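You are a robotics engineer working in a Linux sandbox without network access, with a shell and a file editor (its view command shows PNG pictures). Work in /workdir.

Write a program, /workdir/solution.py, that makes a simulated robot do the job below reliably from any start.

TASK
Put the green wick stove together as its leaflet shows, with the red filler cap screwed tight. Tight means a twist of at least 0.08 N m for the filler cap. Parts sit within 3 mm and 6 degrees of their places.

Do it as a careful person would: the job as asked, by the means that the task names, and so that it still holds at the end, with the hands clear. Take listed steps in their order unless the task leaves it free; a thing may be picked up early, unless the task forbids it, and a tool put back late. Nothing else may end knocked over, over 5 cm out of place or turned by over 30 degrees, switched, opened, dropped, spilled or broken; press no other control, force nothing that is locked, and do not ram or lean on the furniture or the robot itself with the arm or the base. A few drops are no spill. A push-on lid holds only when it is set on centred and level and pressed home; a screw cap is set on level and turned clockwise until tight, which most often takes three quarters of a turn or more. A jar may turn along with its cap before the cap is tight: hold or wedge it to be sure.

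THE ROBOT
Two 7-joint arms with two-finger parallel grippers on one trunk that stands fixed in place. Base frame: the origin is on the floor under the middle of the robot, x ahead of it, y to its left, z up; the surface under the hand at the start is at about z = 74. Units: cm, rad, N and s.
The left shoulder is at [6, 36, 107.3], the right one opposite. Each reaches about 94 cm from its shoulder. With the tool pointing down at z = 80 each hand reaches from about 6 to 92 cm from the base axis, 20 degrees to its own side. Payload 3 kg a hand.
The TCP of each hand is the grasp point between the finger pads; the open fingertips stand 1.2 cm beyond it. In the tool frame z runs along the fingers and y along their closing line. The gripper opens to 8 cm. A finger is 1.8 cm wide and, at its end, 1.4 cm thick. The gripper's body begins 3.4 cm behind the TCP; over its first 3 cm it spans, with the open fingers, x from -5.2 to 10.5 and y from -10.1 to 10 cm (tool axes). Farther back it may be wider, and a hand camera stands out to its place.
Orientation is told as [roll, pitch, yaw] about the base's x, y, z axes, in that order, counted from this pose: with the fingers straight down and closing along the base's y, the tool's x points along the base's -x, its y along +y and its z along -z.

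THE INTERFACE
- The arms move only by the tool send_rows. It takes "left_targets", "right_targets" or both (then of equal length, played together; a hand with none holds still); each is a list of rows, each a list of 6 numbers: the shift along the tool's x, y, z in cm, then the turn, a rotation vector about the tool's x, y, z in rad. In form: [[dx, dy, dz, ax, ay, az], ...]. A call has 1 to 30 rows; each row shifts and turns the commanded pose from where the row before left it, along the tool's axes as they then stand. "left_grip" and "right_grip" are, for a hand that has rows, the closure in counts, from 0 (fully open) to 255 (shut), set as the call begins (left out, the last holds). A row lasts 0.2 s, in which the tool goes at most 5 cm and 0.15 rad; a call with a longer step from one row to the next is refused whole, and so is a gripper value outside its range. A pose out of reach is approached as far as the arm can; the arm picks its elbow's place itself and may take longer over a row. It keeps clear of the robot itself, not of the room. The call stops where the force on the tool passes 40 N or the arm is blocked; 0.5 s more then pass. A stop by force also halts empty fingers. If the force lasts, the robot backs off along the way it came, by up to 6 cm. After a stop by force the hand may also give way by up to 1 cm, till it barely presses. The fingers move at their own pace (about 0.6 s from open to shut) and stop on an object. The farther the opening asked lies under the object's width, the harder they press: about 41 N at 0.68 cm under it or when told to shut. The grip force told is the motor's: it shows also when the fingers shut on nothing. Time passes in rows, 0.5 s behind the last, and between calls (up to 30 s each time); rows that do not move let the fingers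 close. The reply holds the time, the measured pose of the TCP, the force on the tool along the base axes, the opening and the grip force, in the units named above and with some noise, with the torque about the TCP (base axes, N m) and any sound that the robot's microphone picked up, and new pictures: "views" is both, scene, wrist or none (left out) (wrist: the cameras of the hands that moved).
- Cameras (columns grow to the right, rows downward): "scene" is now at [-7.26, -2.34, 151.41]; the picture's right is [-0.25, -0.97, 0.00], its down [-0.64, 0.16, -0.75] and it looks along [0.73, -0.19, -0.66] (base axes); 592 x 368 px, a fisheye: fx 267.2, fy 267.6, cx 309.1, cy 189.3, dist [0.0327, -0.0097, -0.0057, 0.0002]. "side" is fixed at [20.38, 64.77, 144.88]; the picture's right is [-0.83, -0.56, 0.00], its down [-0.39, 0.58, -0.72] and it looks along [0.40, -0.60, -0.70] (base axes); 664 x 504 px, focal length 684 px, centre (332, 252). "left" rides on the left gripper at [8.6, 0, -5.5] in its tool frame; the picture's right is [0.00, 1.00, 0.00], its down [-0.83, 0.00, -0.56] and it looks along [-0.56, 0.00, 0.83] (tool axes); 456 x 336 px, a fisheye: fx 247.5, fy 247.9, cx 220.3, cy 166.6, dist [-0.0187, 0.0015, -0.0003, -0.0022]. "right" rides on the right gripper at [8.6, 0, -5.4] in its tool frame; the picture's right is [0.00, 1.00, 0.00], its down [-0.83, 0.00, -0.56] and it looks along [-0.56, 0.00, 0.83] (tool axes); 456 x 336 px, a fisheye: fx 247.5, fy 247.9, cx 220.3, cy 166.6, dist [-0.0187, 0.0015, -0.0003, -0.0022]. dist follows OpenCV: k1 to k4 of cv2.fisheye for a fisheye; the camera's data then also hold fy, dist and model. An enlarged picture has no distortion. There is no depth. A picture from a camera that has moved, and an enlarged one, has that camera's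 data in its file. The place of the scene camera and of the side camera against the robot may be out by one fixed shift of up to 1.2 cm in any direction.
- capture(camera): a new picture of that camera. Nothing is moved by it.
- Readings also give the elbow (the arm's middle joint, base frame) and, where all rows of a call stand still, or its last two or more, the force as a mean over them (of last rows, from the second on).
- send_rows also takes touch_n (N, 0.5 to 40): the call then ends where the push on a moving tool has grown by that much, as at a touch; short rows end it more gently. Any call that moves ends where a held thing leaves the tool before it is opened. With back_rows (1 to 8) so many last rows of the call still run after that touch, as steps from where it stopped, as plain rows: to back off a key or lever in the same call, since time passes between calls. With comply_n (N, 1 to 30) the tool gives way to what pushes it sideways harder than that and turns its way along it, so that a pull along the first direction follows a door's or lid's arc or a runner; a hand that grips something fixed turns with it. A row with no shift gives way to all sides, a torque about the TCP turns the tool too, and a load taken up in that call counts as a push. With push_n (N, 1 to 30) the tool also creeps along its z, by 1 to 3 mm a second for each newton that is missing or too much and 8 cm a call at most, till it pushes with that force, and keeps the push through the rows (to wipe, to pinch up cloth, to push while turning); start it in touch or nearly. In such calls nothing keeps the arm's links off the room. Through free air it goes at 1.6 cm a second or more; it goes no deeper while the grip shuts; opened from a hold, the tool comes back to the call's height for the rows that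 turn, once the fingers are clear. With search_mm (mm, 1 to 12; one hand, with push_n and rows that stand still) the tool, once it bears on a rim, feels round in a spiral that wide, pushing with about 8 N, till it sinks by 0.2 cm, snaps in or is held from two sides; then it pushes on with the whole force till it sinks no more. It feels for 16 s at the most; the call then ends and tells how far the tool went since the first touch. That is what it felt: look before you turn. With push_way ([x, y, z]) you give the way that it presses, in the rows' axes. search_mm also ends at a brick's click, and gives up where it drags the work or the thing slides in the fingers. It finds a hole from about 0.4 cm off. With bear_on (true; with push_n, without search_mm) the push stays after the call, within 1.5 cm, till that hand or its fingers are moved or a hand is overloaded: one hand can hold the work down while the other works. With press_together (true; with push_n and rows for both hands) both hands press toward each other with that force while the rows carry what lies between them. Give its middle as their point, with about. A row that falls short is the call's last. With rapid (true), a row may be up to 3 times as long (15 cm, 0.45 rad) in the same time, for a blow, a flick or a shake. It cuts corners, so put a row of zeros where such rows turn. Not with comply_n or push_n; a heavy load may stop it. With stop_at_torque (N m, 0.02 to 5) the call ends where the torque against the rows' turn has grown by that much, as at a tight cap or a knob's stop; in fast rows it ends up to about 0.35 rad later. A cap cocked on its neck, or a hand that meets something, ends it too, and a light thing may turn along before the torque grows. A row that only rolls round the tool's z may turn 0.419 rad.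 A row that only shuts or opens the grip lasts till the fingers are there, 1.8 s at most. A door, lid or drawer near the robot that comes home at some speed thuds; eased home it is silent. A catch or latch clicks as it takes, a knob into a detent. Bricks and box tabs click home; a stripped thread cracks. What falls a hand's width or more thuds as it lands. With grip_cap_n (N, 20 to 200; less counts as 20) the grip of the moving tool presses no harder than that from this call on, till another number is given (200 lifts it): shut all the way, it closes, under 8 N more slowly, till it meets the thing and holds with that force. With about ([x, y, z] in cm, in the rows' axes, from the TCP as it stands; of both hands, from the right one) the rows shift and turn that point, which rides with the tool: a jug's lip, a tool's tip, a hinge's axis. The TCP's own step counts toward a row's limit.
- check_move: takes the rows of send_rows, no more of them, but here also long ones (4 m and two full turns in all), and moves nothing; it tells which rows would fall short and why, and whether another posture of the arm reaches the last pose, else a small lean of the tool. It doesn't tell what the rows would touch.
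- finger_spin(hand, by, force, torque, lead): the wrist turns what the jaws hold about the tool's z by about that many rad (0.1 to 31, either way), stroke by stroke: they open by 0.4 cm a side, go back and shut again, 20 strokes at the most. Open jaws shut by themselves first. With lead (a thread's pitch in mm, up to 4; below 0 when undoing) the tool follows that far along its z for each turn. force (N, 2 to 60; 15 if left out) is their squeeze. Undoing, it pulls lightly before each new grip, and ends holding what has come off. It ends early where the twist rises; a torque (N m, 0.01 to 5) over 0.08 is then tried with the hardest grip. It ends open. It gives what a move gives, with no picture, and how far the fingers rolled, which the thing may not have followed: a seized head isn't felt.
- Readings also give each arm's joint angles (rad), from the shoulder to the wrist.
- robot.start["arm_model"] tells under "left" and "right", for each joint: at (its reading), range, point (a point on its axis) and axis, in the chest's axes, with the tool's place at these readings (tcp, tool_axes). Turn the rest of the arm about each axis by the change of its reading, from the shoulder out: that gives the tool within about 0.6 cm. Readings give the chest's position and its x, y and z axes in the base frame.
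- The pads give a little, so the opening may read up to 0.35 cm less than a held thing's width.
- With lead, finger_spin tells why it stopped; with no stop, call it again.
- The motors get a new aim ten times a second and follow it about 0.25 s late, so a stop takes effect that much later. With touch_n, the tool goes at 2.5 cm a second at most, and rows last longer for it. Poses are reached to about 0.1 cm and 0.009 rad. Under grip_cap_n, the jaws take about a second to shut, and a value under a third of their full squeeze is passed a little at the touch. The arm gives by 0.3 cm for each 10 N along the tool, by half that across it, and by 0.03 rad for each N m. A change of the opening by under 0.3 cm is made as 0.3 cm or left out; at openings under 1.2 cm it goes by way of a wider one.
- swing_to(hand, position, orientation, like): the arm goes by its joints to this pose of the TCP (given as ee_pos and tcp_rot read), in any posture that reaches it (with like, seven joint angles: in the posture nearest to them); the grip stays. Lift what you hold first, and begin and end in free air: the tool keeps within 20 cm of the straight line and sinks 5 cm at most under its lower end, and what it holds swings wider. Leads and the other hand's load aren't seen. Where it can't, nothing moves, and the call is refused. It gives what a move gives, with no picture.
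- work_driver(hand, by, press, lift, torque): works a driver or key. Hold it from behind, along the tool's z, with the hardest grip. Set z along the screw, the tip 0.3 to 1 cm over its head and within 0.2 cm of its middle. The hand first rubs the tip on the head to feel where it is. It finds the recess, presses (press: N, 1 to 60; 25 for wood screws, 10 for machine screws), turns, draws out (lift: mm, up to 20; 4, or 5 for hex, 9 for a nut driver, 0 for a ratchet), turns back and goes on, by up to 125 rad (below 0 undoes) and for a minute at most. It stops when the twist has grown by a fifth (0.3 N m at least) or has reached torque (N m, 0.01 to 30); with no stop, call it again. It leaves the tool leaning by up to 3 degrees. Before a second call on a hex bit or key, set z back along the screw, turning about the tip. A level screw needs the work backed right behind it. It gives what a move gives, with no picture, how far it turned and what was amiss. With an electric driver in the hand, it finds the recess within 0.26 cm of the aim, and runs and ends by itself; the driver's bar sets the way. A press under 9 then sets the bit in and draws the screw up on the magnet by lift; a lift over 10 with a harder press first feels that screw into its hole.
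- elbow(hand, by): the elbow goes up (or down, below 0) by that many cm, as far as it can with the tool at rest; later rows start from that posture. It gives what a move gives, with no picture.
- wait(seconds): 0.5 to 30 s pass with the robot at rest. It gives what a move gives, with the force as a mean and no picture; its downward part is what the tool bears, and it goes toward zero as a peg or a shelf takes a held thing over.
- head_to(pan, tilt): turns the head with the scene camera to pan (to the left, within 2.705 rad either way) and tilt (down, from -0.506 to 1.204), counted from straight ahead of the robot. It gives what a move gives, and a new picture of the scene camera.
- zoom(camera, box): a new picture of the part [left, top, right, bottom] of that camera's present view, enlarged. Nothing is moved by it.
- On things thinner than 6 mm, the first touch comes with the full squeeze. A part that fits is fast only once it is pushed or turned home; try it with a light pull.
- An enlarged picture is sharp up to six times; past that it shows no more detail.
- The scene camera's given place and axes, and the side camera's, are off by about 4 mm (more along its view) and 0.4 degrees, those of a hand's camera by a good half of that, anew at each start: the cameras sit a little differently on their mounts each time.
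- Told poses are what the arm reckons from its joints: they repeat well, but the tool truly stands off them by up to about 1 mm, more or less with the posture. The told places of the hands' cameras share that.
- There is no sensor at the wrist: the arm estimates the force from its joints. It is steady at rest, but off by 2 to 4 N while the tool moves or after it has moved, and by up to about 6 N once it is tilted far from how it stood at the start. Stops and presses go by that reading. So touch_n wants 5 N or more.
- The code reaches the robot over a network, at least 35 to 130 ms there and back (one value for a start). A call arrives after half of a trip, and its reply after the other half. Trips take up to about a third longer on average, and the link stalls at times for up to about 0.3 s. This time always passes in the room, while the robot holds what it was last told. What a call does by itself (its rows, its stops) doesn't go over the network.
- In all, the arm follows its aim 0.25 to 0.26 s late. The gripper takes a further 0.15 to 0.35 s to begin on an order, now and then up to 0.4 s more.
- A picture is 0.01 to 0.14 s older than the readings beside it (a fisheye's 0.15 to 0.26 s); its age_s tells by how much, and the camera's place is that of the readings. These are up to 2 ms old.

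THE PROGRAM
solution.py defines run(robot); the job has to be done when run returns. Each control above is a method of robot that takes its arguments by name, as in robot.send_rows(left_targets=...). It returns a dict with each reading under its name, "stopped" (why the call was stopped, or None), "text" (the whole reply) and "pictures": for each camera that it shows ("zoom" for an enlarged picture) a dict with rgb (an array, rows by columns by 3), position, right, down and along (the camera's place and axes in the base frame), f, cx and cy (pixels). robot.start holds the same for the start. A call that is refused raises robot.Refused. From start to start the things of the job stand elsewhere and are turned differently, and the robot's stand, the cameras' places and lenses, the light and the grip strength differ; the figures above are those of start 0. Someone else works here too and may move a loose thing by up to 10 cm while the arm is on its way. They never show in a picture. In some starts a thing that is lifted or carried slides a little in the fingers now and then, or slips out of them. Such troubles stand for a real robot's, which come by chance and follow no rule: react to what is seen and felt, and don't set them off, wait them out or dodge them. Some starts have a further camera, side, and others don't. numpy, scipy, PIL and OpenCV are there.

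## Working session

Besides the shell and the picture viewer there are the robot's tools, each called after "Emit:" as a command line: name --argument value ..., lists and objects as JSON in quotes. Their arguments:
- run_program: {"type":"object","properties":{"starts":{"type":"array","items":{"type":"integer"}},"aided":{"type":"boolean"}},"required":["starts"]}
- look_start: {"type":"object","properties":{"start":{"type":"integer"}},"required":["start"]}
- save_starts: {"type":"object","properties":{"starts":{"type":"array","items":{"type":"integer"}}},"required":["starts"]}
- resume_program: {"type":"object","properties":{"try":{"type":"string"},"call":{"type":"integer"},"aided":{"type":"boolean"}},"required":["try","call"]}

Start 0 reads:
time_s: 0.0
left_ee_pos: [58.59, 3.63, 102.28]
left_tcp_rot: [0.0, 0.0, 0.0]
left_force: [0.0, 0.0, 0.0]
left_moment: [0.0, 0.0, 0.0]
left_opening: 7.99
left_finger_force: 0.2
left_joint angles: [0.466, 0.253, 0.093, 1.864, -0.028, 1.026, 0.569]
left_elbow: [19.8, 28.19, 135.8]
right_ee_pos: [48.62, -36.66, 105.71]
right_tcp_rot: [0.0, 0.0, 0.002]
right_force: [0.0, 0.0, 0.0]
right_moment: [0.0, 0.0, 0.0]
right_opening: 7.99
right_finger_force: 0.1
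right_joint angles: [-0.012, -0.351, -0.003, 2.482, -0.002, 1.011, -0.016]
right_elbow: [2.9, -35.99, 139.8]
chest position: [-0.01, -0.0, 107.3]
chest axes: [[1.0, 0.0, 0.0], [0.0, 1.0, 0.0], [0.0, 0.0, 1.0]]
head pan, tilt: [-0.25, 0.716]
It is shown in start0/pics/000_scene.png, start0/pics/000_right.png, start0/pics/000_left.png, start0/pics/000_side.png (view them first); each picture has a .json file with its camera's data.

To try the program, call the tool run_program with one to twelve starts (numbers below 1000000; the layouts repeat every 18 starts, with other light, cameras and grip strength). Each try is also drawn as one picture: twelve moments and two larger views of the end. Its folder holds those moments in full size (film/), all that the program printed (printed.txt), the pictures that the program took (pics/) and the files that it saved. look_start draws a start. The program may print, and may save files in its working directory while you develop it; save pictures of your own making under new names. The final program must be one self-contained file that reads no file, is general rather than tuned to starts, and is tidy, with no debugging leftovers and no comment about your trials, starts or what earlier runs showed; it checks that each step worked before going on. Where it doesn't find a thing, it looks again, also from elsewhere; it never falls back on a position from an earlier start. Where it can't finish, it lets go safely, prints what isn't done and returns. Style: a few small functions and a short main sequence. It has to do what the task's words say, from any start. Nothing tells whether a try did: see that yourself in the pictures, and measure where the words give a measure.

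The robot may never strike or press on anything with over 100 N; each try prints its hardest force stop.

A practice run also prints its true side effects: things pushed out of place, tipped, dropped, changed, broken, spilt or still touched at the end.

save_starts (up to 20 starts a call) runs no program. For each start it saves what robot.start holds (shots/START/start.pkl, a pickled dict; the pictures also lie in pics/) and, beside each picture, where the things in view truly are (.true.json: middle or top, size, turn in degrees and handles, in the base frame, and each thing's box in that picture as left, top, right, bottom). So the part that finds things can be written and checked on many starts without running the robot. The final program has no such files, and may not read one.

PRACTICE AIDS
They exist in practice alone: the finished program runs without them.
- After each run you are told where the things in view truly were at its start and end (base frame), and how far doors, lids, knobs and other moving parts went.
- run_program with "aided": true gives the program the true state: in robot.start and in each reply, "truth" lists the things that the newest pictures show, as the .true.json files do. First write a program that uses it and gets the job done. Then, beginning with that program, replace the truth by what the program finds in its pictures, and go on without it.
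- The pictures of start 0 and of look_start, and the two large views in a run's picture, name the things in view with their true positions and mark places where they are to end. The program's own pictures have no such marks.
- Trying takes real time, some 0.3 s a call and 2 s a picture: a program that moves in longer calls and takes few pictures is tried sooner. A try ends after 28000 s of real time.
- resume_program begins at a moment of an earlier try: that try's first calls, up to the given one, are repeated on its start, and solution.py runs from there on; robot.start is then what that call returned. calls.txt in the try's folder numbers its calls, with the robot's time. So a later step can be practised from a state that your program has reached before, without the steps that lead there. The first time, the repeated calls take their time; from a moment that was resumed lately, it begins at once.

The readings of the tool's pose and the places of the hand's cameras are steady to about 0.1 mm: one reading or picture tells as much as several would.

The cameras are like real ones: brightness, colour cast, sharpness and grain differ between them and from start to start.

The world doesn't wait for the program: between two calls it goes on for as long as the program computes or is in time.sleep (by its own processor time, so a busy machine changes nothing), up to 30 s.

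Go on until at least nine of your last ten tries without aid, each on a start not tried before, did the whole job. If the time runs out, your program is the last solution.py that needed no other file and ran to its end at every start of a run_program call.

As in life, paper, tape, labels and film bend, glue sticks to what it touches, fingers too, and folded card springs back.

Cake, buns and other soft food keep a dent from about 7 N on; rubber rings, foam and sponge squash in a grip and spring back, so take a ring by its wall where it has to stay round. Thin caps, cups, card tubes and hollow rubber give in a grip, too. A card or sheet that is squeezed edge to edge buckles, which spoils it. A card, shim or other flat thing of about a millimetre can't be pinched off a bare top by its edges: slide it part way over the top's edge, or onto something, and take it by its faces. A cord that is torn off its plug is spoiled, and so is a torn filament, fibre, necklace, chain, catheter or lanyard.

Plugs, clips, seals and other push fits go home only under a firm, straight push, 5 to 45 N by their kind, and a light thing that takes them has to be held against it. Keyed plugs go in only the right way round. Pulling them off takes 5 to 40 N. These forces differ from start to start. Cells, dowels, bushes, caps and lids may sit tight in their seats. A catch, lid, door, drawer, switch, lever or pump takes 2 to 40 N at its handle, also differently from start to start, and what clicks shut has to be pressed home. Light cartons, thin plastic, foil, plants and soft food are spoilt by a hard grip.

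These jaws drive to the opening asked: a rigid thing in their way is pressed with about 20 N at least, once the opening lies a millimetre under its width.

```bash
cd /workdir; ls -laR . | head -100; for f in start0/pics/*.json; do echo $f; cat $f; echo; done
```

```text
.:
total 16
drwxr-xr-x  4 agent agent 4096 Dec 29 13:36 .
drwxr-xr-x 22 root  root  4096 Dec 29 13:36 ..
drwxr-xr-x  2 agent agent 4096 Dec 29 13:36 pics
drwxr-xr-x  3 agent agent 4096 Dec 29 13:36 start0

./pics:
total 8
drwxr-xr-x 2 agent agent 4096 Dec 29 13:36 .
drwxr-xr-x 4 agent agent 4096 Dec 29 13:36 ..

./start0:
total 12
drwxr-xr-x 3 agent agent 4096 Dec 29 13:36 .
drwxr-xr-x 4 agent agent 4096 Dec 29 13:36 ..
drwxr-xr-x 2 agent agent 4096 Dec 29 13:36 pics

./start0/pics:
total 1300
drwxr-xr-x 2 agent agent   4096 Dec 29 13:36 .
drwxr-xr-x 3 agent agent   4096 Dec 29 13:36 ..
-rw-r--r-- 1 agent agent    271 Jan  1  1970 000_left.json
-rw-r--r-- 1 agent agent 233785 Jan  1  1970 000_left.png
-rw-r--r-- 1 agent agent    274 Jan  1  1970 000_right.json
-rw-r--r-- 1 agent agent 212708 Jan  1  1970 000_right.png
-rw-r--r-- 1 agent agent    273 Jan  1  1970 000_scene.json
-rw-r--r-- 1 agent agent 345811 Jan  1  1970 000_scene.png
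-rw-r--r-- 1 agent agent    196 Jan  1  1970 000_side.json
-rw-r--r-- 1 agent agent 506814 Jan  1  1970 000_side.png
start0/pics/000_left.json
{"position": [50.08, 3.6, 107.74], "right": [-0.0001, 1.0, -0.0007], "down": [0.8269, 0.0004, 0.5624], "along": [0.5624, -0.0005, -0.8269], "f": 247.5, "cx": 220.3, "cy": 166.6, "fy": 247.9, "dist": [-0.0187, 0.0015, -0.0003, -0.0022], "model": "fisheye", "age_s": 0.239}
start0/pics/000_right.json
{"position": [40.08, -36.58, 111.22], "right": [-0.0018, 1.0, -0.0021], "down": [0.8266, 0.0026, 0.5628], "along": [0.5628, -0.0007, -0.8266], "f": 247.5, "cx": 220.3, "cy": 166.6, "fy": 247.9, "dist": [-0.0187, 0.0015, -0.0003, -0.0022], "model": "fisheye", "age_s": 0.196}
start0/pics/000_scene.json
{"position": [-7.26, -2.34, 151.41], "right": [-0.2476, -0.9689, 0.0], "down": [-0.6359, 0.1625, -0.7545], "along": [0.731, -0.1868, -0.6563], "f": 267.2, "cx": 309.1, "cy": 189.3, "fy": 267.6, "dist": [0.0327, -0.0097, -0.0057, 0.0002], "model": "fisheye", "age_s": 0.236}
start0/pics/000_side.json
{"position": [20.38, 64.77, 144.88], "right": [-0.8293, -0.5588, 0.0], "down": [-0.389, 0.5774, -0.7179], "along": [0.4011, -0.5954, -0.6962], "f": 683.8, "cx": 332.0, "cy": 252.0, "age_s": 0.066}
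```

View /workdir/start0/pics/000_scene.png

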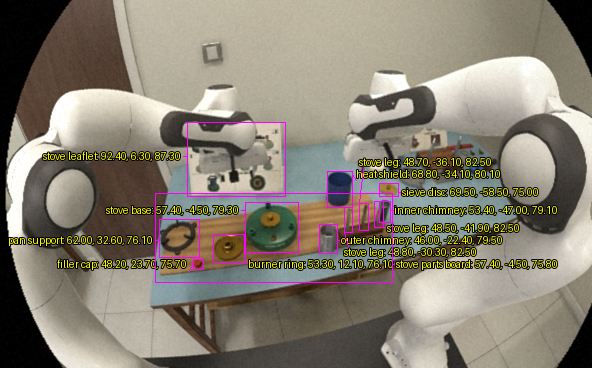

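View /workdir/start0/pics/000_right.png

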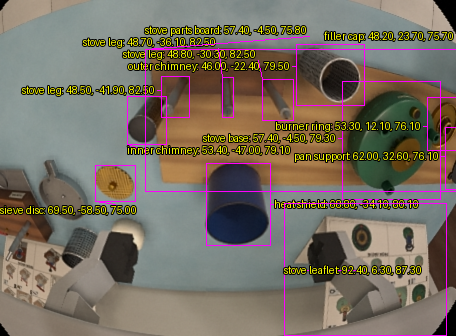

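View /workdir/start0/pics/000_left.png

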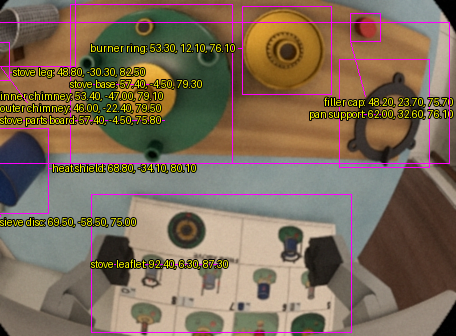

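View /workdir/start0/pics/000_side.png

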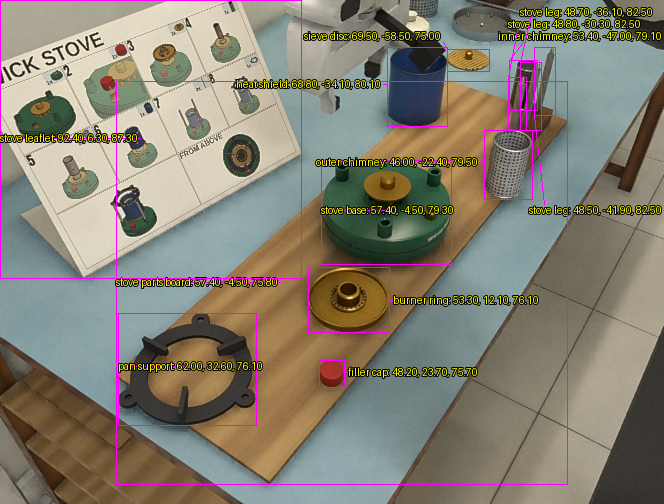

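Emit:
save_starts --starts '[0,1,2,3,4,5,6,7,8,9,10,11,12,13,14,15,16,17]'

```text
shots/0: start.pkl, pics/000_scene.true.json, pics/000_right.true.json, pics/000_left.true.json, pics/000_side.true.json
shots/1: start.pkl, pics/000_scene.true.json, pics/000_right.true.json, pics/000_left.true.json, pics/000_side.true.json
shots/2: start.pkl, pics/000_scene.true.json, pics/000_right.true.json, pics/000_left.true.json, pics/000_side.true.json
shots/3: start.pkl, pics/000_scene.true.json, pics/000_right.true.json, pics/000_left.true.json, pics/000_side.true.json
shots/4: start.pkl, pics/000_scene.true.json, pics/000_right.true.json, pics/000_left.true.json, pics/000_side.true.json
shots/5: start.pkl, pics/000_scene.true.json, pics/000_right.true.json, pics/000_left.true.json, pics/000_side.true.json
shots/6: start.pkl, pics/000_scene.true.json, pics/000_right.true.json, pics/000_left.true.json, pics/000_side.true.json
shots/7: start.pkl, pics/000_scene.true.json, pics/000_right.true.json, pics/000_left.true.json, pics/000_side.true.json
shots/8: start.pkl, pics/000_scene.true.json, pics/000_right.true.json, pics/000_left.true.json, pics/000_side.true.json
shots/9: start.pkl, pics/000_scene.true.json, pics/000_right.true.json, pics/000_left.true.json, pics/000_side.true.json
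shots/10: start.pkl, pics/000_scene.true.json, pics/000_right.true.json, pics/000_left.true.json, pics/000_side.true.json
shots/11: start.pkl, pics/000_scene.true.json, pics/000_right.true.json, pics/000_left.true.json, pics/000_side.true.json
shots/12: start.pkl, pics/000_scene.true.json, pics/000_right.true.json, pics/000_left.true.json, pics/000_side.true.json
shots/13: start.pkl, pics/000_scene.true.json, pics/000_right.true.json, pics/000_left.true.json, pics/000_side.true.json
shots/14: start.pkl, pics/000_scene.true.json, pics/000_right.true.json, pics/000_left.true.json, pics/000_side.true.json
shots/15: start.pkl, pics/000_scene.true.json, pics/000_right.true.json, pics/000_left.true.json, pics/000_side.true.json
shots/16: start.pkl, pics/000_scene.true.json, pics/000_right.true.json, pics/000_left.true.json, pics/000_side.true.json
shots/17: start.pkl, pics/000_scene.true.json, pics/000_right.true.json, pics/000_left.true.json, pics/000_side.true.json
```

```bash
cd /workdir; nproc; free -g; python3 -c "import sys,cv2,scipy,numpy;print(sys.version,cv2.__version__,scipy.__version__,numpy.__version__)"; pip list 2>/dev/null
```

```text
2
               total        used        free      shared  buff/cache   available
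Mem:               3           0           3           0           0           3
Swap:              0           0           0
3.13.15 (main, Aug  5 2026, 12:25:43) [GCC 15.3.0] 4.12.0 1.16.1 2.3.5
```

```bash
cd /workdir; ls -R shots/0; cat shots/0/pics/000_scene.true.json; echo; python3 -c "
import pickle
d=pickle.load(open('shots/0/start.pkl','rb'))
for k,v in d.items():
    if k=='pictures':
        for c,p in v.items(): print(c,{a:(b if a!='rgb' else b.shape) for a,b in p.items()})
    else: print(k,repr(v))
"
```

```text
shots/0:
pics
start.pkl

shots/0/pics:
000_left.json
000_left.png
000_left.true.json
000_right.json
000_right.png
000_right.true.json
000_scene.json
000_scene.png
000_scene.true.json
000_side.json
000_side.png
000_side.true.json
{"time_s": 0.0, "things": [{"name": "stove base", "centre": [57.4, -4.5, 79.3], "size": [19.0, 19.0, 8.8], "yaw": -91.0, "tilt": 0, "foot_top_z": [74.9, 83.7], "box": [245, 202, 298, 252]}, {"name": "burner ring", "centre": [53.3, 12.1, 76.1], "size": [11.0, 11.0, 2.4], "yaw": -91.0, "tilt": 0, "foot_top_z": [74.9, 77.3], "box": [213, 234, 244, 262]}, {"name": "inner chimney", "centre": [53.4, -47.0, 79.1], "size": [4.0, 4.0, 8.5], "yaw": 24.0, "tilt": 0, "foot_top_z": [74.9, 83.4], "box": [379, 201, 390, 222]}, {"name": "outer chimney", "centre": [46.0, -22.4, 79.5], "size": [5.8, 5.7, 9.2], "yaw": 165.0, "tilt": 0, "foot_top_z": [74.9, 84.1], "box": [319, 224, 337, 253]}, {"name": "heat shield", "centre": [68.8, -34.1, 80.1], "size": [10.0, 10.0, 10.4], "yaw": -82.0, "tilt": 0, "foot_top_z": [74.9, 85.3], "box": [327, 171, 352, 207]}, {"name": "stove leg", "centre": [48.8, -30.3, 82.5], "size": [1.2, 1.2, 15.2], "yaw": -91.0, "tilt": 0, "foot_top_z": [74.9, 90.1], "box": [344, 207, 352, 232]}, {"name": "stove leg", "centre":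 [48.7, -36.1, 82.5], "size": [1.2, 1.2, 15.2], "yaw": -91.0, "tilt": 0, "foot_top_z": [74.9, 90.1], "box": [359, 203, 368, 230]}, {"name": "stove leg", "centre": [48.5, -41.9, 82.5], "size": [1.2, 1.2, 15.2], "yaw": -91.0, "tilt": 0, "foot_top_z": [74.9, 90.1], "box": [374, 201, 383, 227]}, {"name": "pan support", "centre": [62.0, 32.6, 76.1], "size": [16.3, 16.6, 2.4], "yaw": 94.0, "tilt": 0, "foot_top_z": [74.9, 77.3], "box": [159, 219, 199, 257]}, {"name": "filler cap", "centre": [48.2, 23.7, 75.7], "size": [2.9, 2.9, 1.7], "yaw": 125.0, "tilt": 0, "foot_top_z": [74.9, 76.6], "box": [193, 259, 203, 269]}, {"name": "stove parts board", "centre": [57.4, -4.5, 75.8], "size": [86.0, 24.5, 3.7], "yaw": -91.0, "tilt": 0, "foot_top_z": [74.0, 77.7], "box": [155, 193, 392, 282]}, {"name": "stove leaflet", "centre": [92.4, 6.3, 87.3], "size": [42.0, 19.3, 26.5], "yaw": -102.0, "tilt": 0, "foot_top_z": [74.0, 100.5], "box": [187, 122, 285, 196]}, {"name": "sieve disc", "centre": [69.5, -58.5, 75.0], "size": [8.6, 8.6, 2.1], "yaw": -90.0, "tilt": 0, "foot_top_z": [74.0, 76.1], "box": [379, 183, 398, 196]}]}
stopped None
text 'time_s: 0.0\nleft_ee_pos: [58.59, 3.63, 102.28]\nleft_tcp_rot: [0.0, 0.0, 0.0]\nleft_force: [0.0, 0.0, 0.0]\nleft_moment: [0.0, 0.0, 0.0]\nleft_opening: 7.99\nleft_finger_force: 0.2\nleft_joint angles: [0.466, 0.253, 0.093, 1.864, -0.028, 1.026, 0.569]\nleft_elbow: [19.8, 28.19, 135.8]\nright_ee_pos: [48.62, -36.66, 105.71]\nright_tcp_rot: [0.0, 0.0, 0.002]\nright_force: [0.0, 0.0, 0.0]\nright_moment: [0.0, 0.0, 0.0]\nright_opening: 7.99\nright_finger_force: 0.1\nright_joint angles: [-0.012, -0.351, -0.003, 2.482, -0.002, 1.011, -0.016]\nright_elbow: [2.9, -35.99, 139.8]\nchest position: [-0.01, -0.0, 107.3]\nchest axes: [[1.0, 0.0, 0.0], [0.0, 1.0, 0.0],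 [0.0, 0.0, 1.0]]\nhead pan, tilt: [-0.25, 0.716]'
time_s 0.0
left_ee_pos [58.59, 3.63, 102.28]
left_tcp_rot [0.0, 0.0, 0.0]
left_force [0.0, 0.0, 0.0]
left_moment [0.0, 0.0, 0.0]
left_opening 7.99
left_finger_force 0.2
left_joint angles [0.466, 0.253, 0.093, 1.864, -0.028, 1.026, 0.569]
left_elbow [19.8, 28.19, 135.8]
right_ee_pos [48.62, -36.66, 105.71]
right_tcp_rot [0.0, 0.0, 0.002]
right_force [0.0, 0.0, 0.0]
right_moment [0.0, 0.0, 0.0]
right_opening 7.99
right_finger_force 0.1
right_joint angles [-0.012, -0.351, -0.003, 2.482, -0.002, 1.011, -0.016]
right_elbow [2.9, -35.99, 139.8]
chest position [-0.01, -0.0, 107.3]
chest axes [[1.0, 0.0, 0.0], [0.0, 1.0, 0.0], [0.0, 0.0, 1.0]]
head pan, tilt [-0.25, 0.716]
scene {'position': array([ -7.26,  -2.34, 151.41]), 'right': array([-0.2476, -0.9689,  0.    ]), 'down': array([-0.6359,  0.1625, -0.7545]), 'along': array([ 0.731 , -0.1868, -0.6563]), 'f': 267.2, 'cx': 309.1, 'cy': 189.3, 'fy': 267.6, 'dist': array([ 0.0327, -0.0097, -0.0057,  0.0002]), 'model': 'fisheye', 'age_s': 0.236, 'rgb': (368, 592, 3)}
right {'position': array([ 40.08, -36.58, 111.22]), 'right': array([-0.0018,  1.    , -0.0021]), 'down': array([0.8266, 0.0026, 0.5628]), 'along': array([ 5.628e-01, -7.000e-04, -8.266e-01]), 'f': 247.5, 'cx': 220.3, 'cy': 166.6, 'fy': 247.9, 'dist': array([-0.0187,  0.0015, -0.0003, -0.0022]), 'model': 'fisheye', 'age_s': 0.196, 'rgb': (336, 456, 3)}
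left {'position': array([ 50.08,   3.6 , 107.74]), 'right': array([-1.e-04,  1.e+00, -7.e-04]), 'down': array([8.269e-01, 4.000e-04, 5.624e-01]), 'along': array([ 5.624e-01, -5.000e-04, -8.269e-01]), 'f': 247.5, 'cx': 220.3, 'cy': 166.6, 'fy': 247.9, 'dist': array([-0.0187,  0.0015, -0.0003, -0.0022]), 'model': 'fisheye', 'age_s': 0.239, 'rgb': (336, 456, 3)}
side {'position': array([ 20.38,  64.77, 144.88]), 'right': array([-0.8293, -0.5588,  0.    ]), 'down': array([-0.389 ,  0.5774, -0.7179]), 'along': array([ 0.4011, -0.5954, -0.6962]), 'f': 683.8, 'cx': 332.0, 'cy': 252.0, 'age_s': 0.066, 'rgb': (504, 664, 3)}
arm_model {'left': {'at': [0.46653, 0.2529, 0.09215, 1.86401, -0.02758, 1.02625, 0.56968], 'range': [[-2.86234, 2.86234], [-1.72788, 1.72788], [-2.86234, 2.86234], [0.10472, 3.03687], [-2.86234, 2.86234], [-0.57596, 3.12414], [-3.64774, 2.07694]], 'point': [[6.0, 36.0, 0.0], [6.0, 36.0, 0.0], [13.06, 32.44, 30.59], [19.83, 28.19, 28.54], [51.2, 8.36, 15.68], [51.2, 8.36, 15.68], [58.6, 3.62, 4.98]], 'axis': [[0.0, 0.0, -1.0], [0.4497, 0.8932, 0.0], [-0.2235, 0.1125, -0.9682], [0.5274, 0.8493, -0.023], [-0.7201, 0.4612, 0.5184], [0.5396, 0.8419, 0.0005], [0.0002, -0.0007, 1.0]], 'slides': [False, False, False, False, False, False, False], 'tcp': [58.6, 3.63, -5.02], 'tool_axes': [[-1.0, 0.0003, 0.0002], [0.0003, 1.0, 0.0007], [-0.0002, 0.0007, -1.0]]}, 'right': {'at': [-0.01204, -0.35064, -0.00314, 2.48133, -0.00209, 1.01055, -0.01518], 'range': [[-2.86234, 2.86234], [-1.72788, 1.72788], [-2.86234, 2.86234], [0.10472, 3.03687], [-2.86234, 2.86234], [-0.57596, 3.12414], [-3.64774, 2.07694]], 'point': [[6.0, -36.0, 0.0], [6.0, -36.0, 0.0], [-4.85, -35.87, 29.68], [2.9, -35.99, 32.51], [39.81, -36.53, 19.11], [39.81, -36.53, 19.11], [48.61, -36.66, 8.41]], 'axis':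 [[0.0, 0.0, 1.0], [0.0121, 0.9999, 0.0], [-0.3434, 0.0042, 0.9392], [0.0151, 0.9999, 0.0011], [0.8472, -0.0122, -0.5312], [0.014, 0.9999, -0.0007], [0.0003, -0.0007, -1.0]], 'slides': [False, False, False, False, False, False, False], 'tcp': [48.61, -36.67, -1.59], 'tool_axes': [[-1.0, -0.0013, -0.0003], [-0.0013, 1.0, -0.0007], [0.0003, -0.0007, -1.0]]}}
```

```bash
cd /workdir; python3 -c "
from PIL import Image
import os
for g in range(3):
    W=Image.new('RGB',(592*2,368*3))
    for i in range(6):
        im=Image.open(f'shots/{g*6+i}/pics/000_scene.png')
        W.paste(im,((i%2)*592,(i//2)*368))
    W.save(f'/tmp/sc{g}.png')
"
```

```text
(no output)
```

View /tmp/sc0.png

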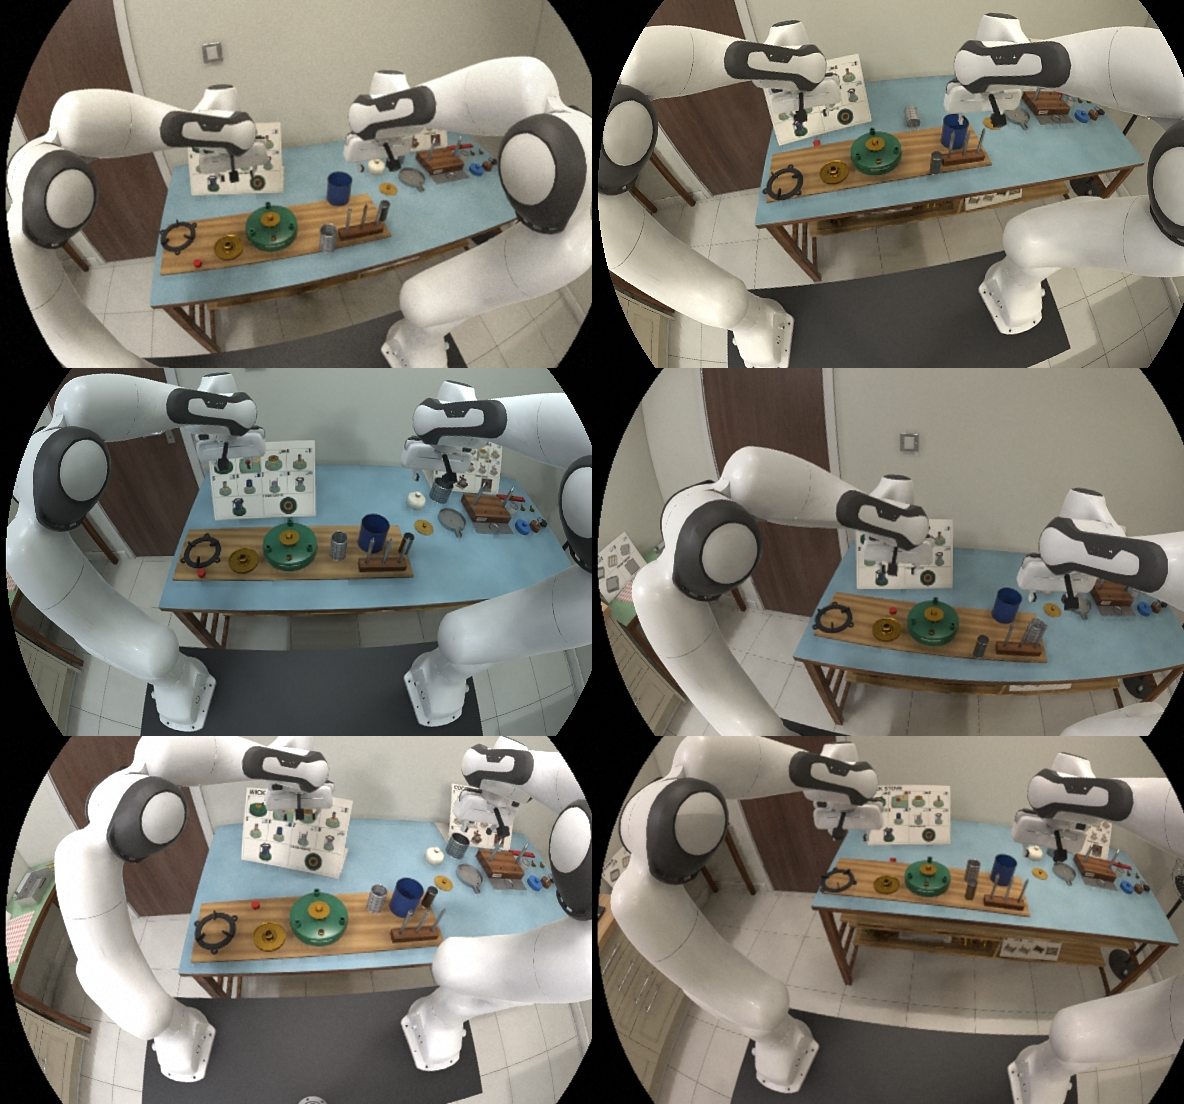

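View /tmp/sc1.png

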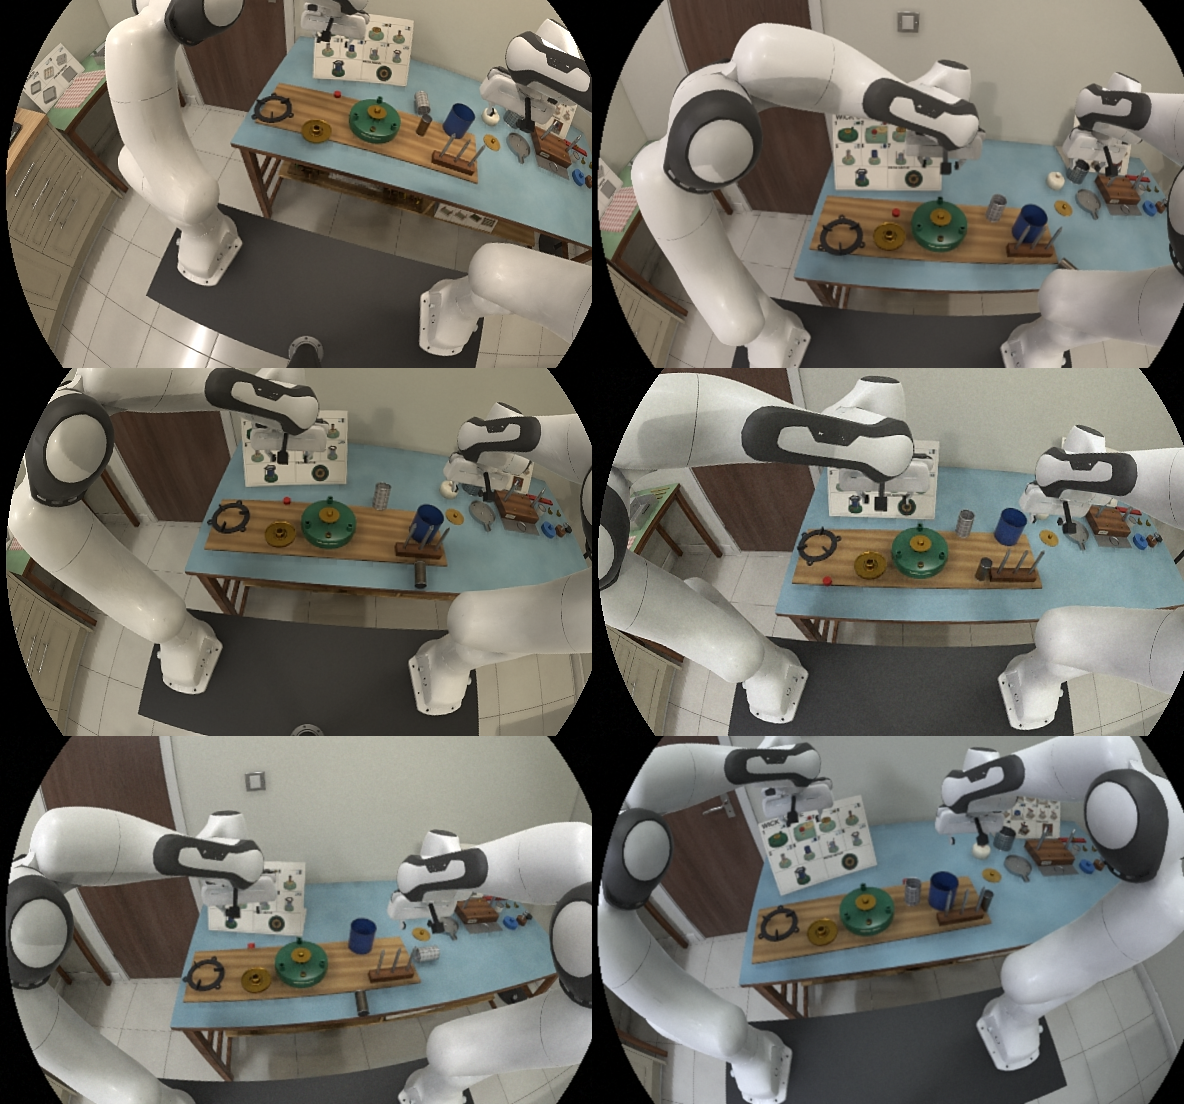

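View /tmp/sc2.png

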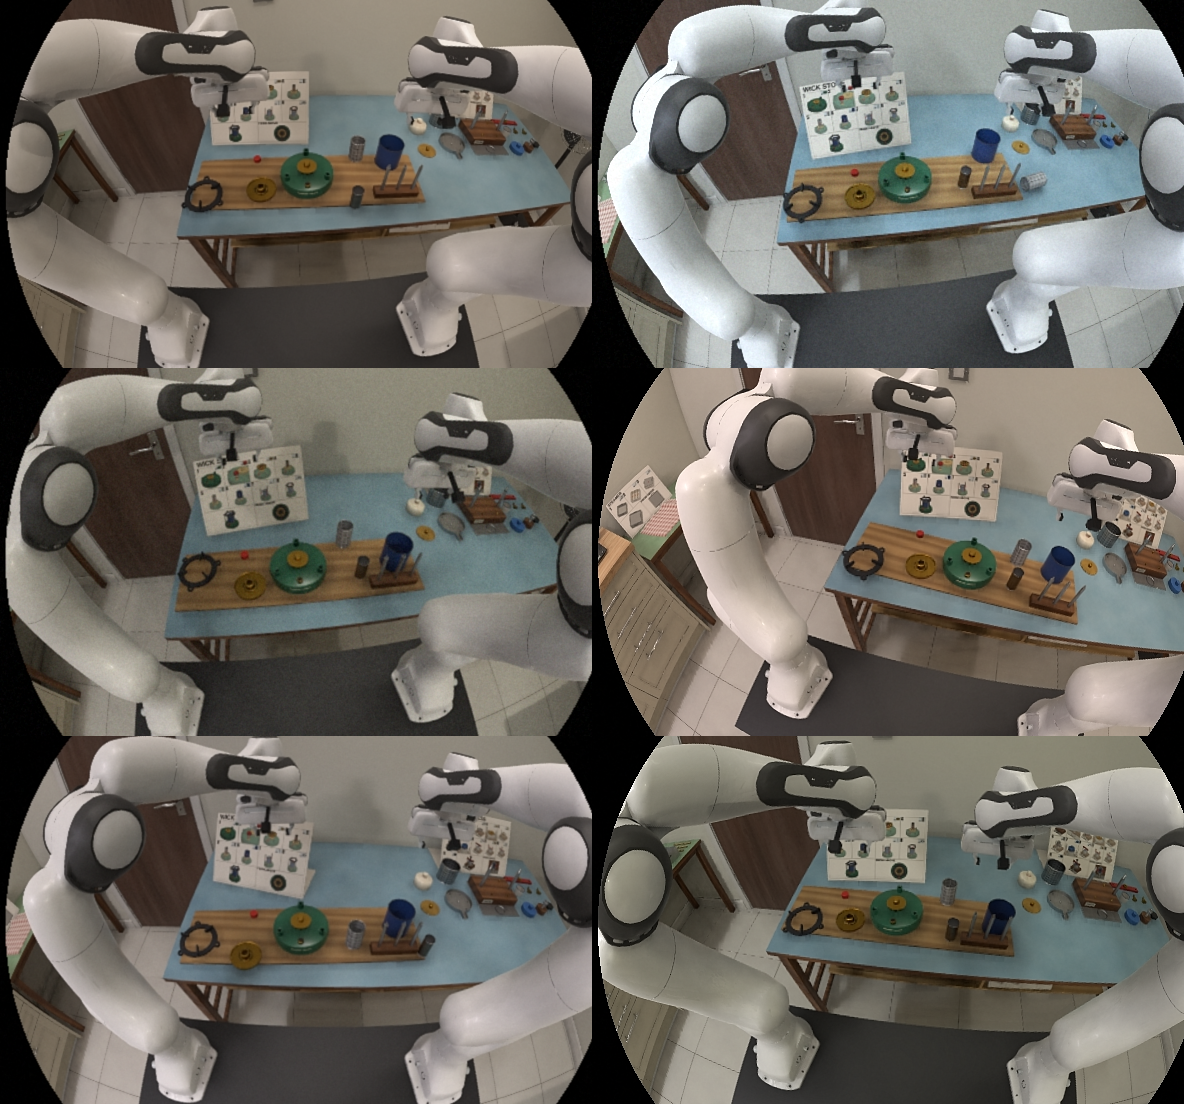

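```bash
cd /workdir; cat > tl.py <<'E'
import json,glob,pickle
def truth(s):
    T={}
    out=[]
    for f in sorted(glob.glob(f'shots/{s}/pics/*.true.json')):
        for t in json.load(open(f))['things']:
            k=(t['name'],tuple(t['centre']))
            if k not in T: T[k]=t; out.append(t)
    return out
if __name__=='__main__':
  for s in range(18):
    d=pickle.load(open(f'shots/{s}/start.pkl','rb'))
    print('---',s,d['left_ee_pos'],d['right_ee_pos'],d['head pan, tilt'],list(d['pictures']))
    for t in sorted(truth(s),key=lambda t:t['name']): print('  ',t['name'][:14],t['centre'],t['size'],int(t['yaw']),t['foot_top_z'][0])
E
python3 tl.py | head -130
```

```text
--- 0 [58.59, 3.63, 102.28] [48.62, -36.66, 105.71] [-0.25, 0.716] ['scene', 'right', 'left', 'side']
   burner ring [53.3, 12.1, 76.1] [11.0, 11.0, 2.4] -91 74.9
   filler cap [48.2, 23.7, 75.7] [2.9, 2.9, 1.7] 125 74.9
   heat shield [68.8, -34.1, 80.1] [10.0, 10.0, 10.4] -82 74.9
   inner chimney [53.4, -47.0, 79.1] [4.0, 4.0, 8.5] 24 74.9
   outer chimney [46.0, -22.4, 79.5] [5.8, 5.7, 9.2] 165 74.9
   pan support [62.0, 32.6, 76.1] [16.3, 16.6, 2.4] 94 74.9
   sieve disc [69.5, -58.5, 75.0] [8.6, 8.6, 2.1] -90 74.0
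   stove base [57.4, -4.5, 79.3] [19.0, 19.0, 8.8] -91 74.9
   stove leaflet [92.4, 6.3, 87.3] [42.0, 19.3, 26.5] -102 74.0
   stove leg [48.8, -30.3, 82.5] [1.2, 1.2, 15.2] -91 74.9
   stove leg [48.7, -36.1, 82.5] [1.2, 1.2, 15.2] -91 74.9
   stove leg [48.5, -41.9, 82.5] [1.2, 1.2, 15.2] -91 74.9
   stove parts bo [57.4, -4.5, 75.8] [86.0, 24.5, 3.7] -91 74.0
--- 1 [55.9, 13.86, 103.08] [42.08, -31.72, 105.59] [-0.176, 0.939] ['scene', 'right', 'left', 'side']
   burner ring [56.7, 11.8, 76.1] [11.0, 11.0, 2.4] -88 74.9
   filler cap [74.3, 19.0, 75.3] [2.9, 2.9, 1.7] 93 74.0
   heat shield [65.1, -36.0, 80.1] [10.0, 10.0, 10.4] 30 74.9
   inner chimney [50.9, -24.6, 79.1] [4.0, 4.0, 8.5] 32 74.9
   outer chimney [80.8, -22.3, 76.9] [5.8, 5.7, 9.2] 86 73.0
   pan support [55.1, 32.0, 76.1] [16.3, 16.6, 2.4] 17 74.9
   stove base [61.6, -4.6, 79.3] [19.0, 19.0, 8.8] -88 74.9
   stove leaflet [90.7, 17.2, 87.3] [42.0, 19.3, 26.5] -81 74.0
   stove leg [54.3, -30.8, 82.5] [1.2, 1.2, 15.2] -88 74.9
   stove leg [54.5, -36.6, 82.5] [1.2, 1.2, 15.2] -88 74.9
   stove leg [54.7, -42.4, 82.5] [1.2, 1.2, 15.2] -88 74.9
   stove parts bo [61.6, -4.6, 75.8] [86.0, 24.5, 3.7] -88 74.0
--- 2 [60.37, 21.29, 106.43] [51.8, -35.63, 108.1] [-0.019, 0.911] ['scene', 'right', 'left', 'side']
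   burner ring [48.2, 22.5, 76.1] [11.0, 11.0, 2.4] -90 74.9
   filler cap [42.6, 37.2, 75.7] [2.9, 2.9, 1.7] -180 74.9
   heat shield [55.4, -23.7, 80.1] [10.0, 10.0, 10.4] 89 74.9
   inner chimney [51.4, -35.6, 79.1] [4.0, 4.0, 8.5] 45 74.9
   outer chimney [50.4, -10.7, 79.5] [5.8, 5.7, 9.2] -164 74.9
   pan support [53.7, 39.4, 76.1] [16.3, 16.6, 2.4] -90 74.9
   pulp bag [78.5, -48.5, 77.2] [8.2, 8.2, 6.5] -90 74.0
   sieve disc [64.5, -48.5, 75.0] [8.6, 8.6, 2.1] -90 74.0
   stove base [52.6, 5.9, 79.3] [19.0, 19.0, 8.8] -90 74.9
   stove leaflet [80.1, 17.3, 87.3] [42.0, 19.3, 26.5] -89 74.0
   stove leg [44.5, -20.0, 82.5] [1.2, 1.2, 15.2] -90 74.9
   stove leg [44.5, -25.8, 82.5] [1.2, 1.2, 15.2] -90 74.9
   stove leg [44.5, -31.6, 82.5] [1.2, 1.2, 15.2] -90 74.9
   stove parts bo [52.6, 5.9, 75.8] [86.0, 24.5, 3.7] -90 74.0
--- 3 [57.26, 11.29, 103.41] [42.68, -29.29, 109.14] [0.134, 0.602] ['scene', 'right', 'left', 'side']
   burner ring [56.9, 15.7, 76.1] [11.0, 11.0, 2.4] -92 74.9
   filler cap [66.4, 14.9, 75.7] [2.9, 2.9, 1.7] -38 74.9
   heat shield [69.6, -29.5, 80.1] [10.0, 10.0, 10.4] 26 74.9
   inner chimney [49.8, -17.6, 79.1] [4.0, 4.0, 8.5] 23 74.9
   outer chimney [57.2, -38.4, 79.5] [5.8, 5.7, 9.2] -93 74.9
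   pan support [59.0, 36.4, 76.1] [16.3, 16.6, 2.4] 165 74.9
   stove base [60.8, -0.9, 79.3] [19.0, 19.0, 8.8] -92 74.9
   stove leaflet [91.2, 13.5, 87.3] [42.0, 19.3, 26.5] -82 74.0
   stove leg [51.8, -26.6, 82.5] [1.2, 1.2, 15.2] -92 74.9
   stove leg [51.6, -32.4, 82.5] [1.2, 1.2, 15.2] -92 74.9
   stove leg [51.4, -38.2, 82.5] [1.2, 1.2, 15.2] -92 74.9
   stove parts bo [60.8, -0.9, 75.8] [86.0, 24.5, 3.7] -92 74.0
--- 4 [63.7, 0.06, 102.13] [46.82, -50.41, 111.16] [-0.049, 0.977] ['scene', 'right', 'left', 'side']
   burner ring [36.7, 11.4, 76.1] [11.0, 11.0, 2.4] -88 74.9
   filler cap [49.6, 16.8, 75.7] [2.9, 2.9, 1.7] -97 74.9
   heat shield [46.9, -35.8, 80.1] [10.0, 10.0, 10.4] -88 74.9
   inner chimney [47.9, -45.7, 79.1] [4.0, 4.0, 8.5] 178 74.9
   outer chimney [47.2, -25.2, 79.5] [5.8, 5.7, 9.2] 167 74.9
   pan support [40.3, 31.3, 76.1] [16.3, 16.6, 2.4] -23 74.9
   pulp bag [73.5, -58.5, 77.2] [8.2, 8.2, 6.5] -90 74.0
   sieve disc [59.5, -58.5, 75.0] [8.6, 8.6, 2.1] -90 74.0
   stove base [41.6, -5.0, 79.3] [19.0, 19.0, 8.8] -88 74.9
   stove leaflet [78.1, 2.4, 87.3] [42.0, 19.3, 26.5] -110 74.0
   stove leg [34.3, -31.2, 82.5] [1.2, 1.2, 15.2] -88 74.9
   stove leg [34.4, -37.0, 82.5] [1.2, 1.2, 15.2] -88 74.9
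   stove leg [34.6, -42.8, 82.5] [1.2, 1.2, 15.2] -88 74.9
   stove parts bo [41.6, -5.0, 75.8] [86.0, 24.5, 3.7] -88 74.0
--- 5 [58.49, 24.83, 107.36] [52.21, -29.46, 111.21] [0.127, 0.871] ['scene', 'right', 'left', 'side']
   burner ring [73.6, 17.9, 76.1] [11.0, 11.0, 2.4] -92 74.9
   filler cap [91.2, 17.8, 75.4] [2.9, 2.9, 1.7] -31 73.8
   heat shield [85.0, -31.4, 80.1] [10.0, 10.0, 10.4] 134 74.9
   inner chimney [71.0, -16.2, 79.1] [4.0, 4.0, 8.5] -148 74.9
   outer chimney [82.3, -17.4, 79.5] [5.8, 5.7, 9.2] -134 74.9
   pan support [75.2, 40.1, 76.1] [16.3, 16.6, 2.4] -65 74.9
   stove base [77.6, 1.3, 79.3] [19.0, 19.0, 8.8] -92 74.9
   stove leg [68.8, -24.5, 82.5] [1.2, 1.2, 15.2] -92 74.9
   stove leg [68.7, -30.3, 82.5] [1.2, 1.2, 15.2] -92 74.9
   stove leg [68.5, -36.1, 82.5] [1.2, 1.2, 15.2] -92 74.9
--- 6 [67.37, 17.7, 103.7] [45.31, -33.07, 109.66] [0.302, 1.063] ['scene', 'right', 'left', 'side']
   burner ring [52.4, 18.0, 76.1] [11.0, 11.0, 2.4] 82 74.9
   filler cap [74.1, 15.5, 75.7] [2.9, 2.9, 1.7] 67 74.9
   heat shield [73.1, -34.1, 80.1] [10.0, 10.0, 10.4] -57 74.9
   inner chimney [65.6, -19.7, 79.1] [4.0, 4.0, 8.5] 78 74.9
   outer chimney [81.2, -19.4, 76.9] [5.8, 5.7, 9.2] -80 73.5
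   pan support [58.3, 38.1, 76.1] [16.3, 16.6, 2.4] 49 74.9
   stove base [62.6, -1.3, 79.3] [19.0, 19.0, 8.8] -91 74.9
   stove leaflet [97.5, 10.4, 87.3] [42.0, 19.3, 26.5] -76 74.0
   stove leg [54.4, -27.2, 82.5] [1.2, 1.2, 15.2] -91 74.9
   stove leg [54.3, -33.0, 82.5] [1.2, 1.2, 15.2] -91 74.9
   stove leg [54.3, -38.8, 82.5] [1.2, 1.2, 15.2] -91 74.9
   stove parts bo [62.6, -1.3, 75.8] [86.0, 24.5, 3.7] -91 74.0
--- 7 [48.03, -6.81, 103.05] [44.83, -48.73, 108.99] [0.073, 0.803] ['scene', 'right', 'left', 'side']
   burner ring [42.3, 7.4, 76.1] [11.0, 11.0, 2.4] -91 74.9
   filler cap [52.3, 5.9, 75.7] [2.9, 2.9, 1.7] 31 74.9
   heat shield [46.2, -41.0, 80.1] [10.0, 10.0, 10.4] -17 74.9
   inner chimney [30.3, -54.9, 76.0] [4.0, 4.0, 8.5] 132 73.8
   outer chimney [53.5, -29.9, 79.5] [5.8, 5.7, 9.2] 81 74.9
   pan support [41.9, 23.9, 76.1] [16.3, 16.6, 2.4] -80 74.9
   sieve disc [59.5, -63.5, 75.0] [8.6, 8.6, 2.1] -90 74.0
   stove base [46.5, -9.2, 79.3] [19.0, 19.0, 8.8] -91 74.9
   stove leaflet [74.2, 10.6, 87.3] [42.0, 19.3, 26.5] -87 74.0
   stove leg [38.0, -35.0, 82.5] [1.2, 1.2, 15.2] -91 74.9
   stove leg [37.9, -40.8, 82.5] [1.2, 1.2, 15.2] -91 74.9
   stove leg [37.8, -46.6, 82.5] [1.2, 1.2, 15.2] -91 74.9
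   stove parts bo [46.5, -9.2, 75.8] [86.0, 24.5, 3.7] -91 74.0
--- 8 [51.59, 11.26, 104.2] [48.43, -41.35, 102.13] [0.091, 0.997] ['scene', 'right', 'left', 'side']
   burner ring [46.7, 15.5, 76.1] [11.0, 11.0, 2.4] -89 74.9
   drip pan [66.9, -68.5, 75.0] [13.2, 16.4, 2.0] -90 74.0
   filler cap [62.7, 15.3, 75.7] [2.9, 2.9, 1.7] 14 74.9
   heat shield [53.1, -35.9, 80.1] [10.0, 10.0, 10.4] -79 74.9
   inner chimney [34.2, -32.3, 75.9] [4.0, 4.0, 8.5] -95 73.5
   outer chimney [65.9, -20.5, 79.1] [5.8, 5.7, 9.2] 159 73.8
   pan support [54.1, 35.4, 76.1] [16.3, 16.6, 2.4] -100 74.9
   pulp bag [78.5, -53.5, 77.2] [8.2, 8.2, 6.5] -90 74.0
   sieve disc [64.5, -53.5, 75.0] [8.6, 8.6, 2.1] -90 74.0
   stove base [51.4, -1.0, 79.3] [19.0, 19.0, 8.8] -89 74.9
   stove leaflet [83.5, 14.5, 87.3] [42.0, 19.3, 26.5] -83 74.0
   stove leg [43.7, -27.1, 82.5] [1.2, 1.2, 15.2] -89 74.9
   stove leg [43.7, -32.9, 82.5] [1.2, 1.2, 15.2] -89 74.9
   stove leg [43.8, -38.7, 82.5] [1.2, 1.2, 15.2] -89 74.9
   stove parts bo [51.4, -1.0, 75.8] [86.0, 24.5, 3.7] -89 74.0
--- 9 [40.72, 5.17, 106.8] [41.6, -38.82, 101.33] [0.026, 0.927] ['scene', 'right', 'left', 'side']
   burner ring [43.4, 11.8, 76.1] [11.0, 11.0, 2.4] -90 74.9
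   filler cap [36.3, 25.3, 75.7] [2.9, 2.9, 1.7] 133 74.9
   heat shield [58.6, -38.5, 80.1] [10.0, 10.0, 10.4] -90 74.9
   inner chimney [40.1, -25.1, 79.1] [4.0, 4.0, 8.5] 168 74.9
   outer chimney [59.9, -21.3, 79.5] [5.8, 5.7, 9.2] 18 74.9
```

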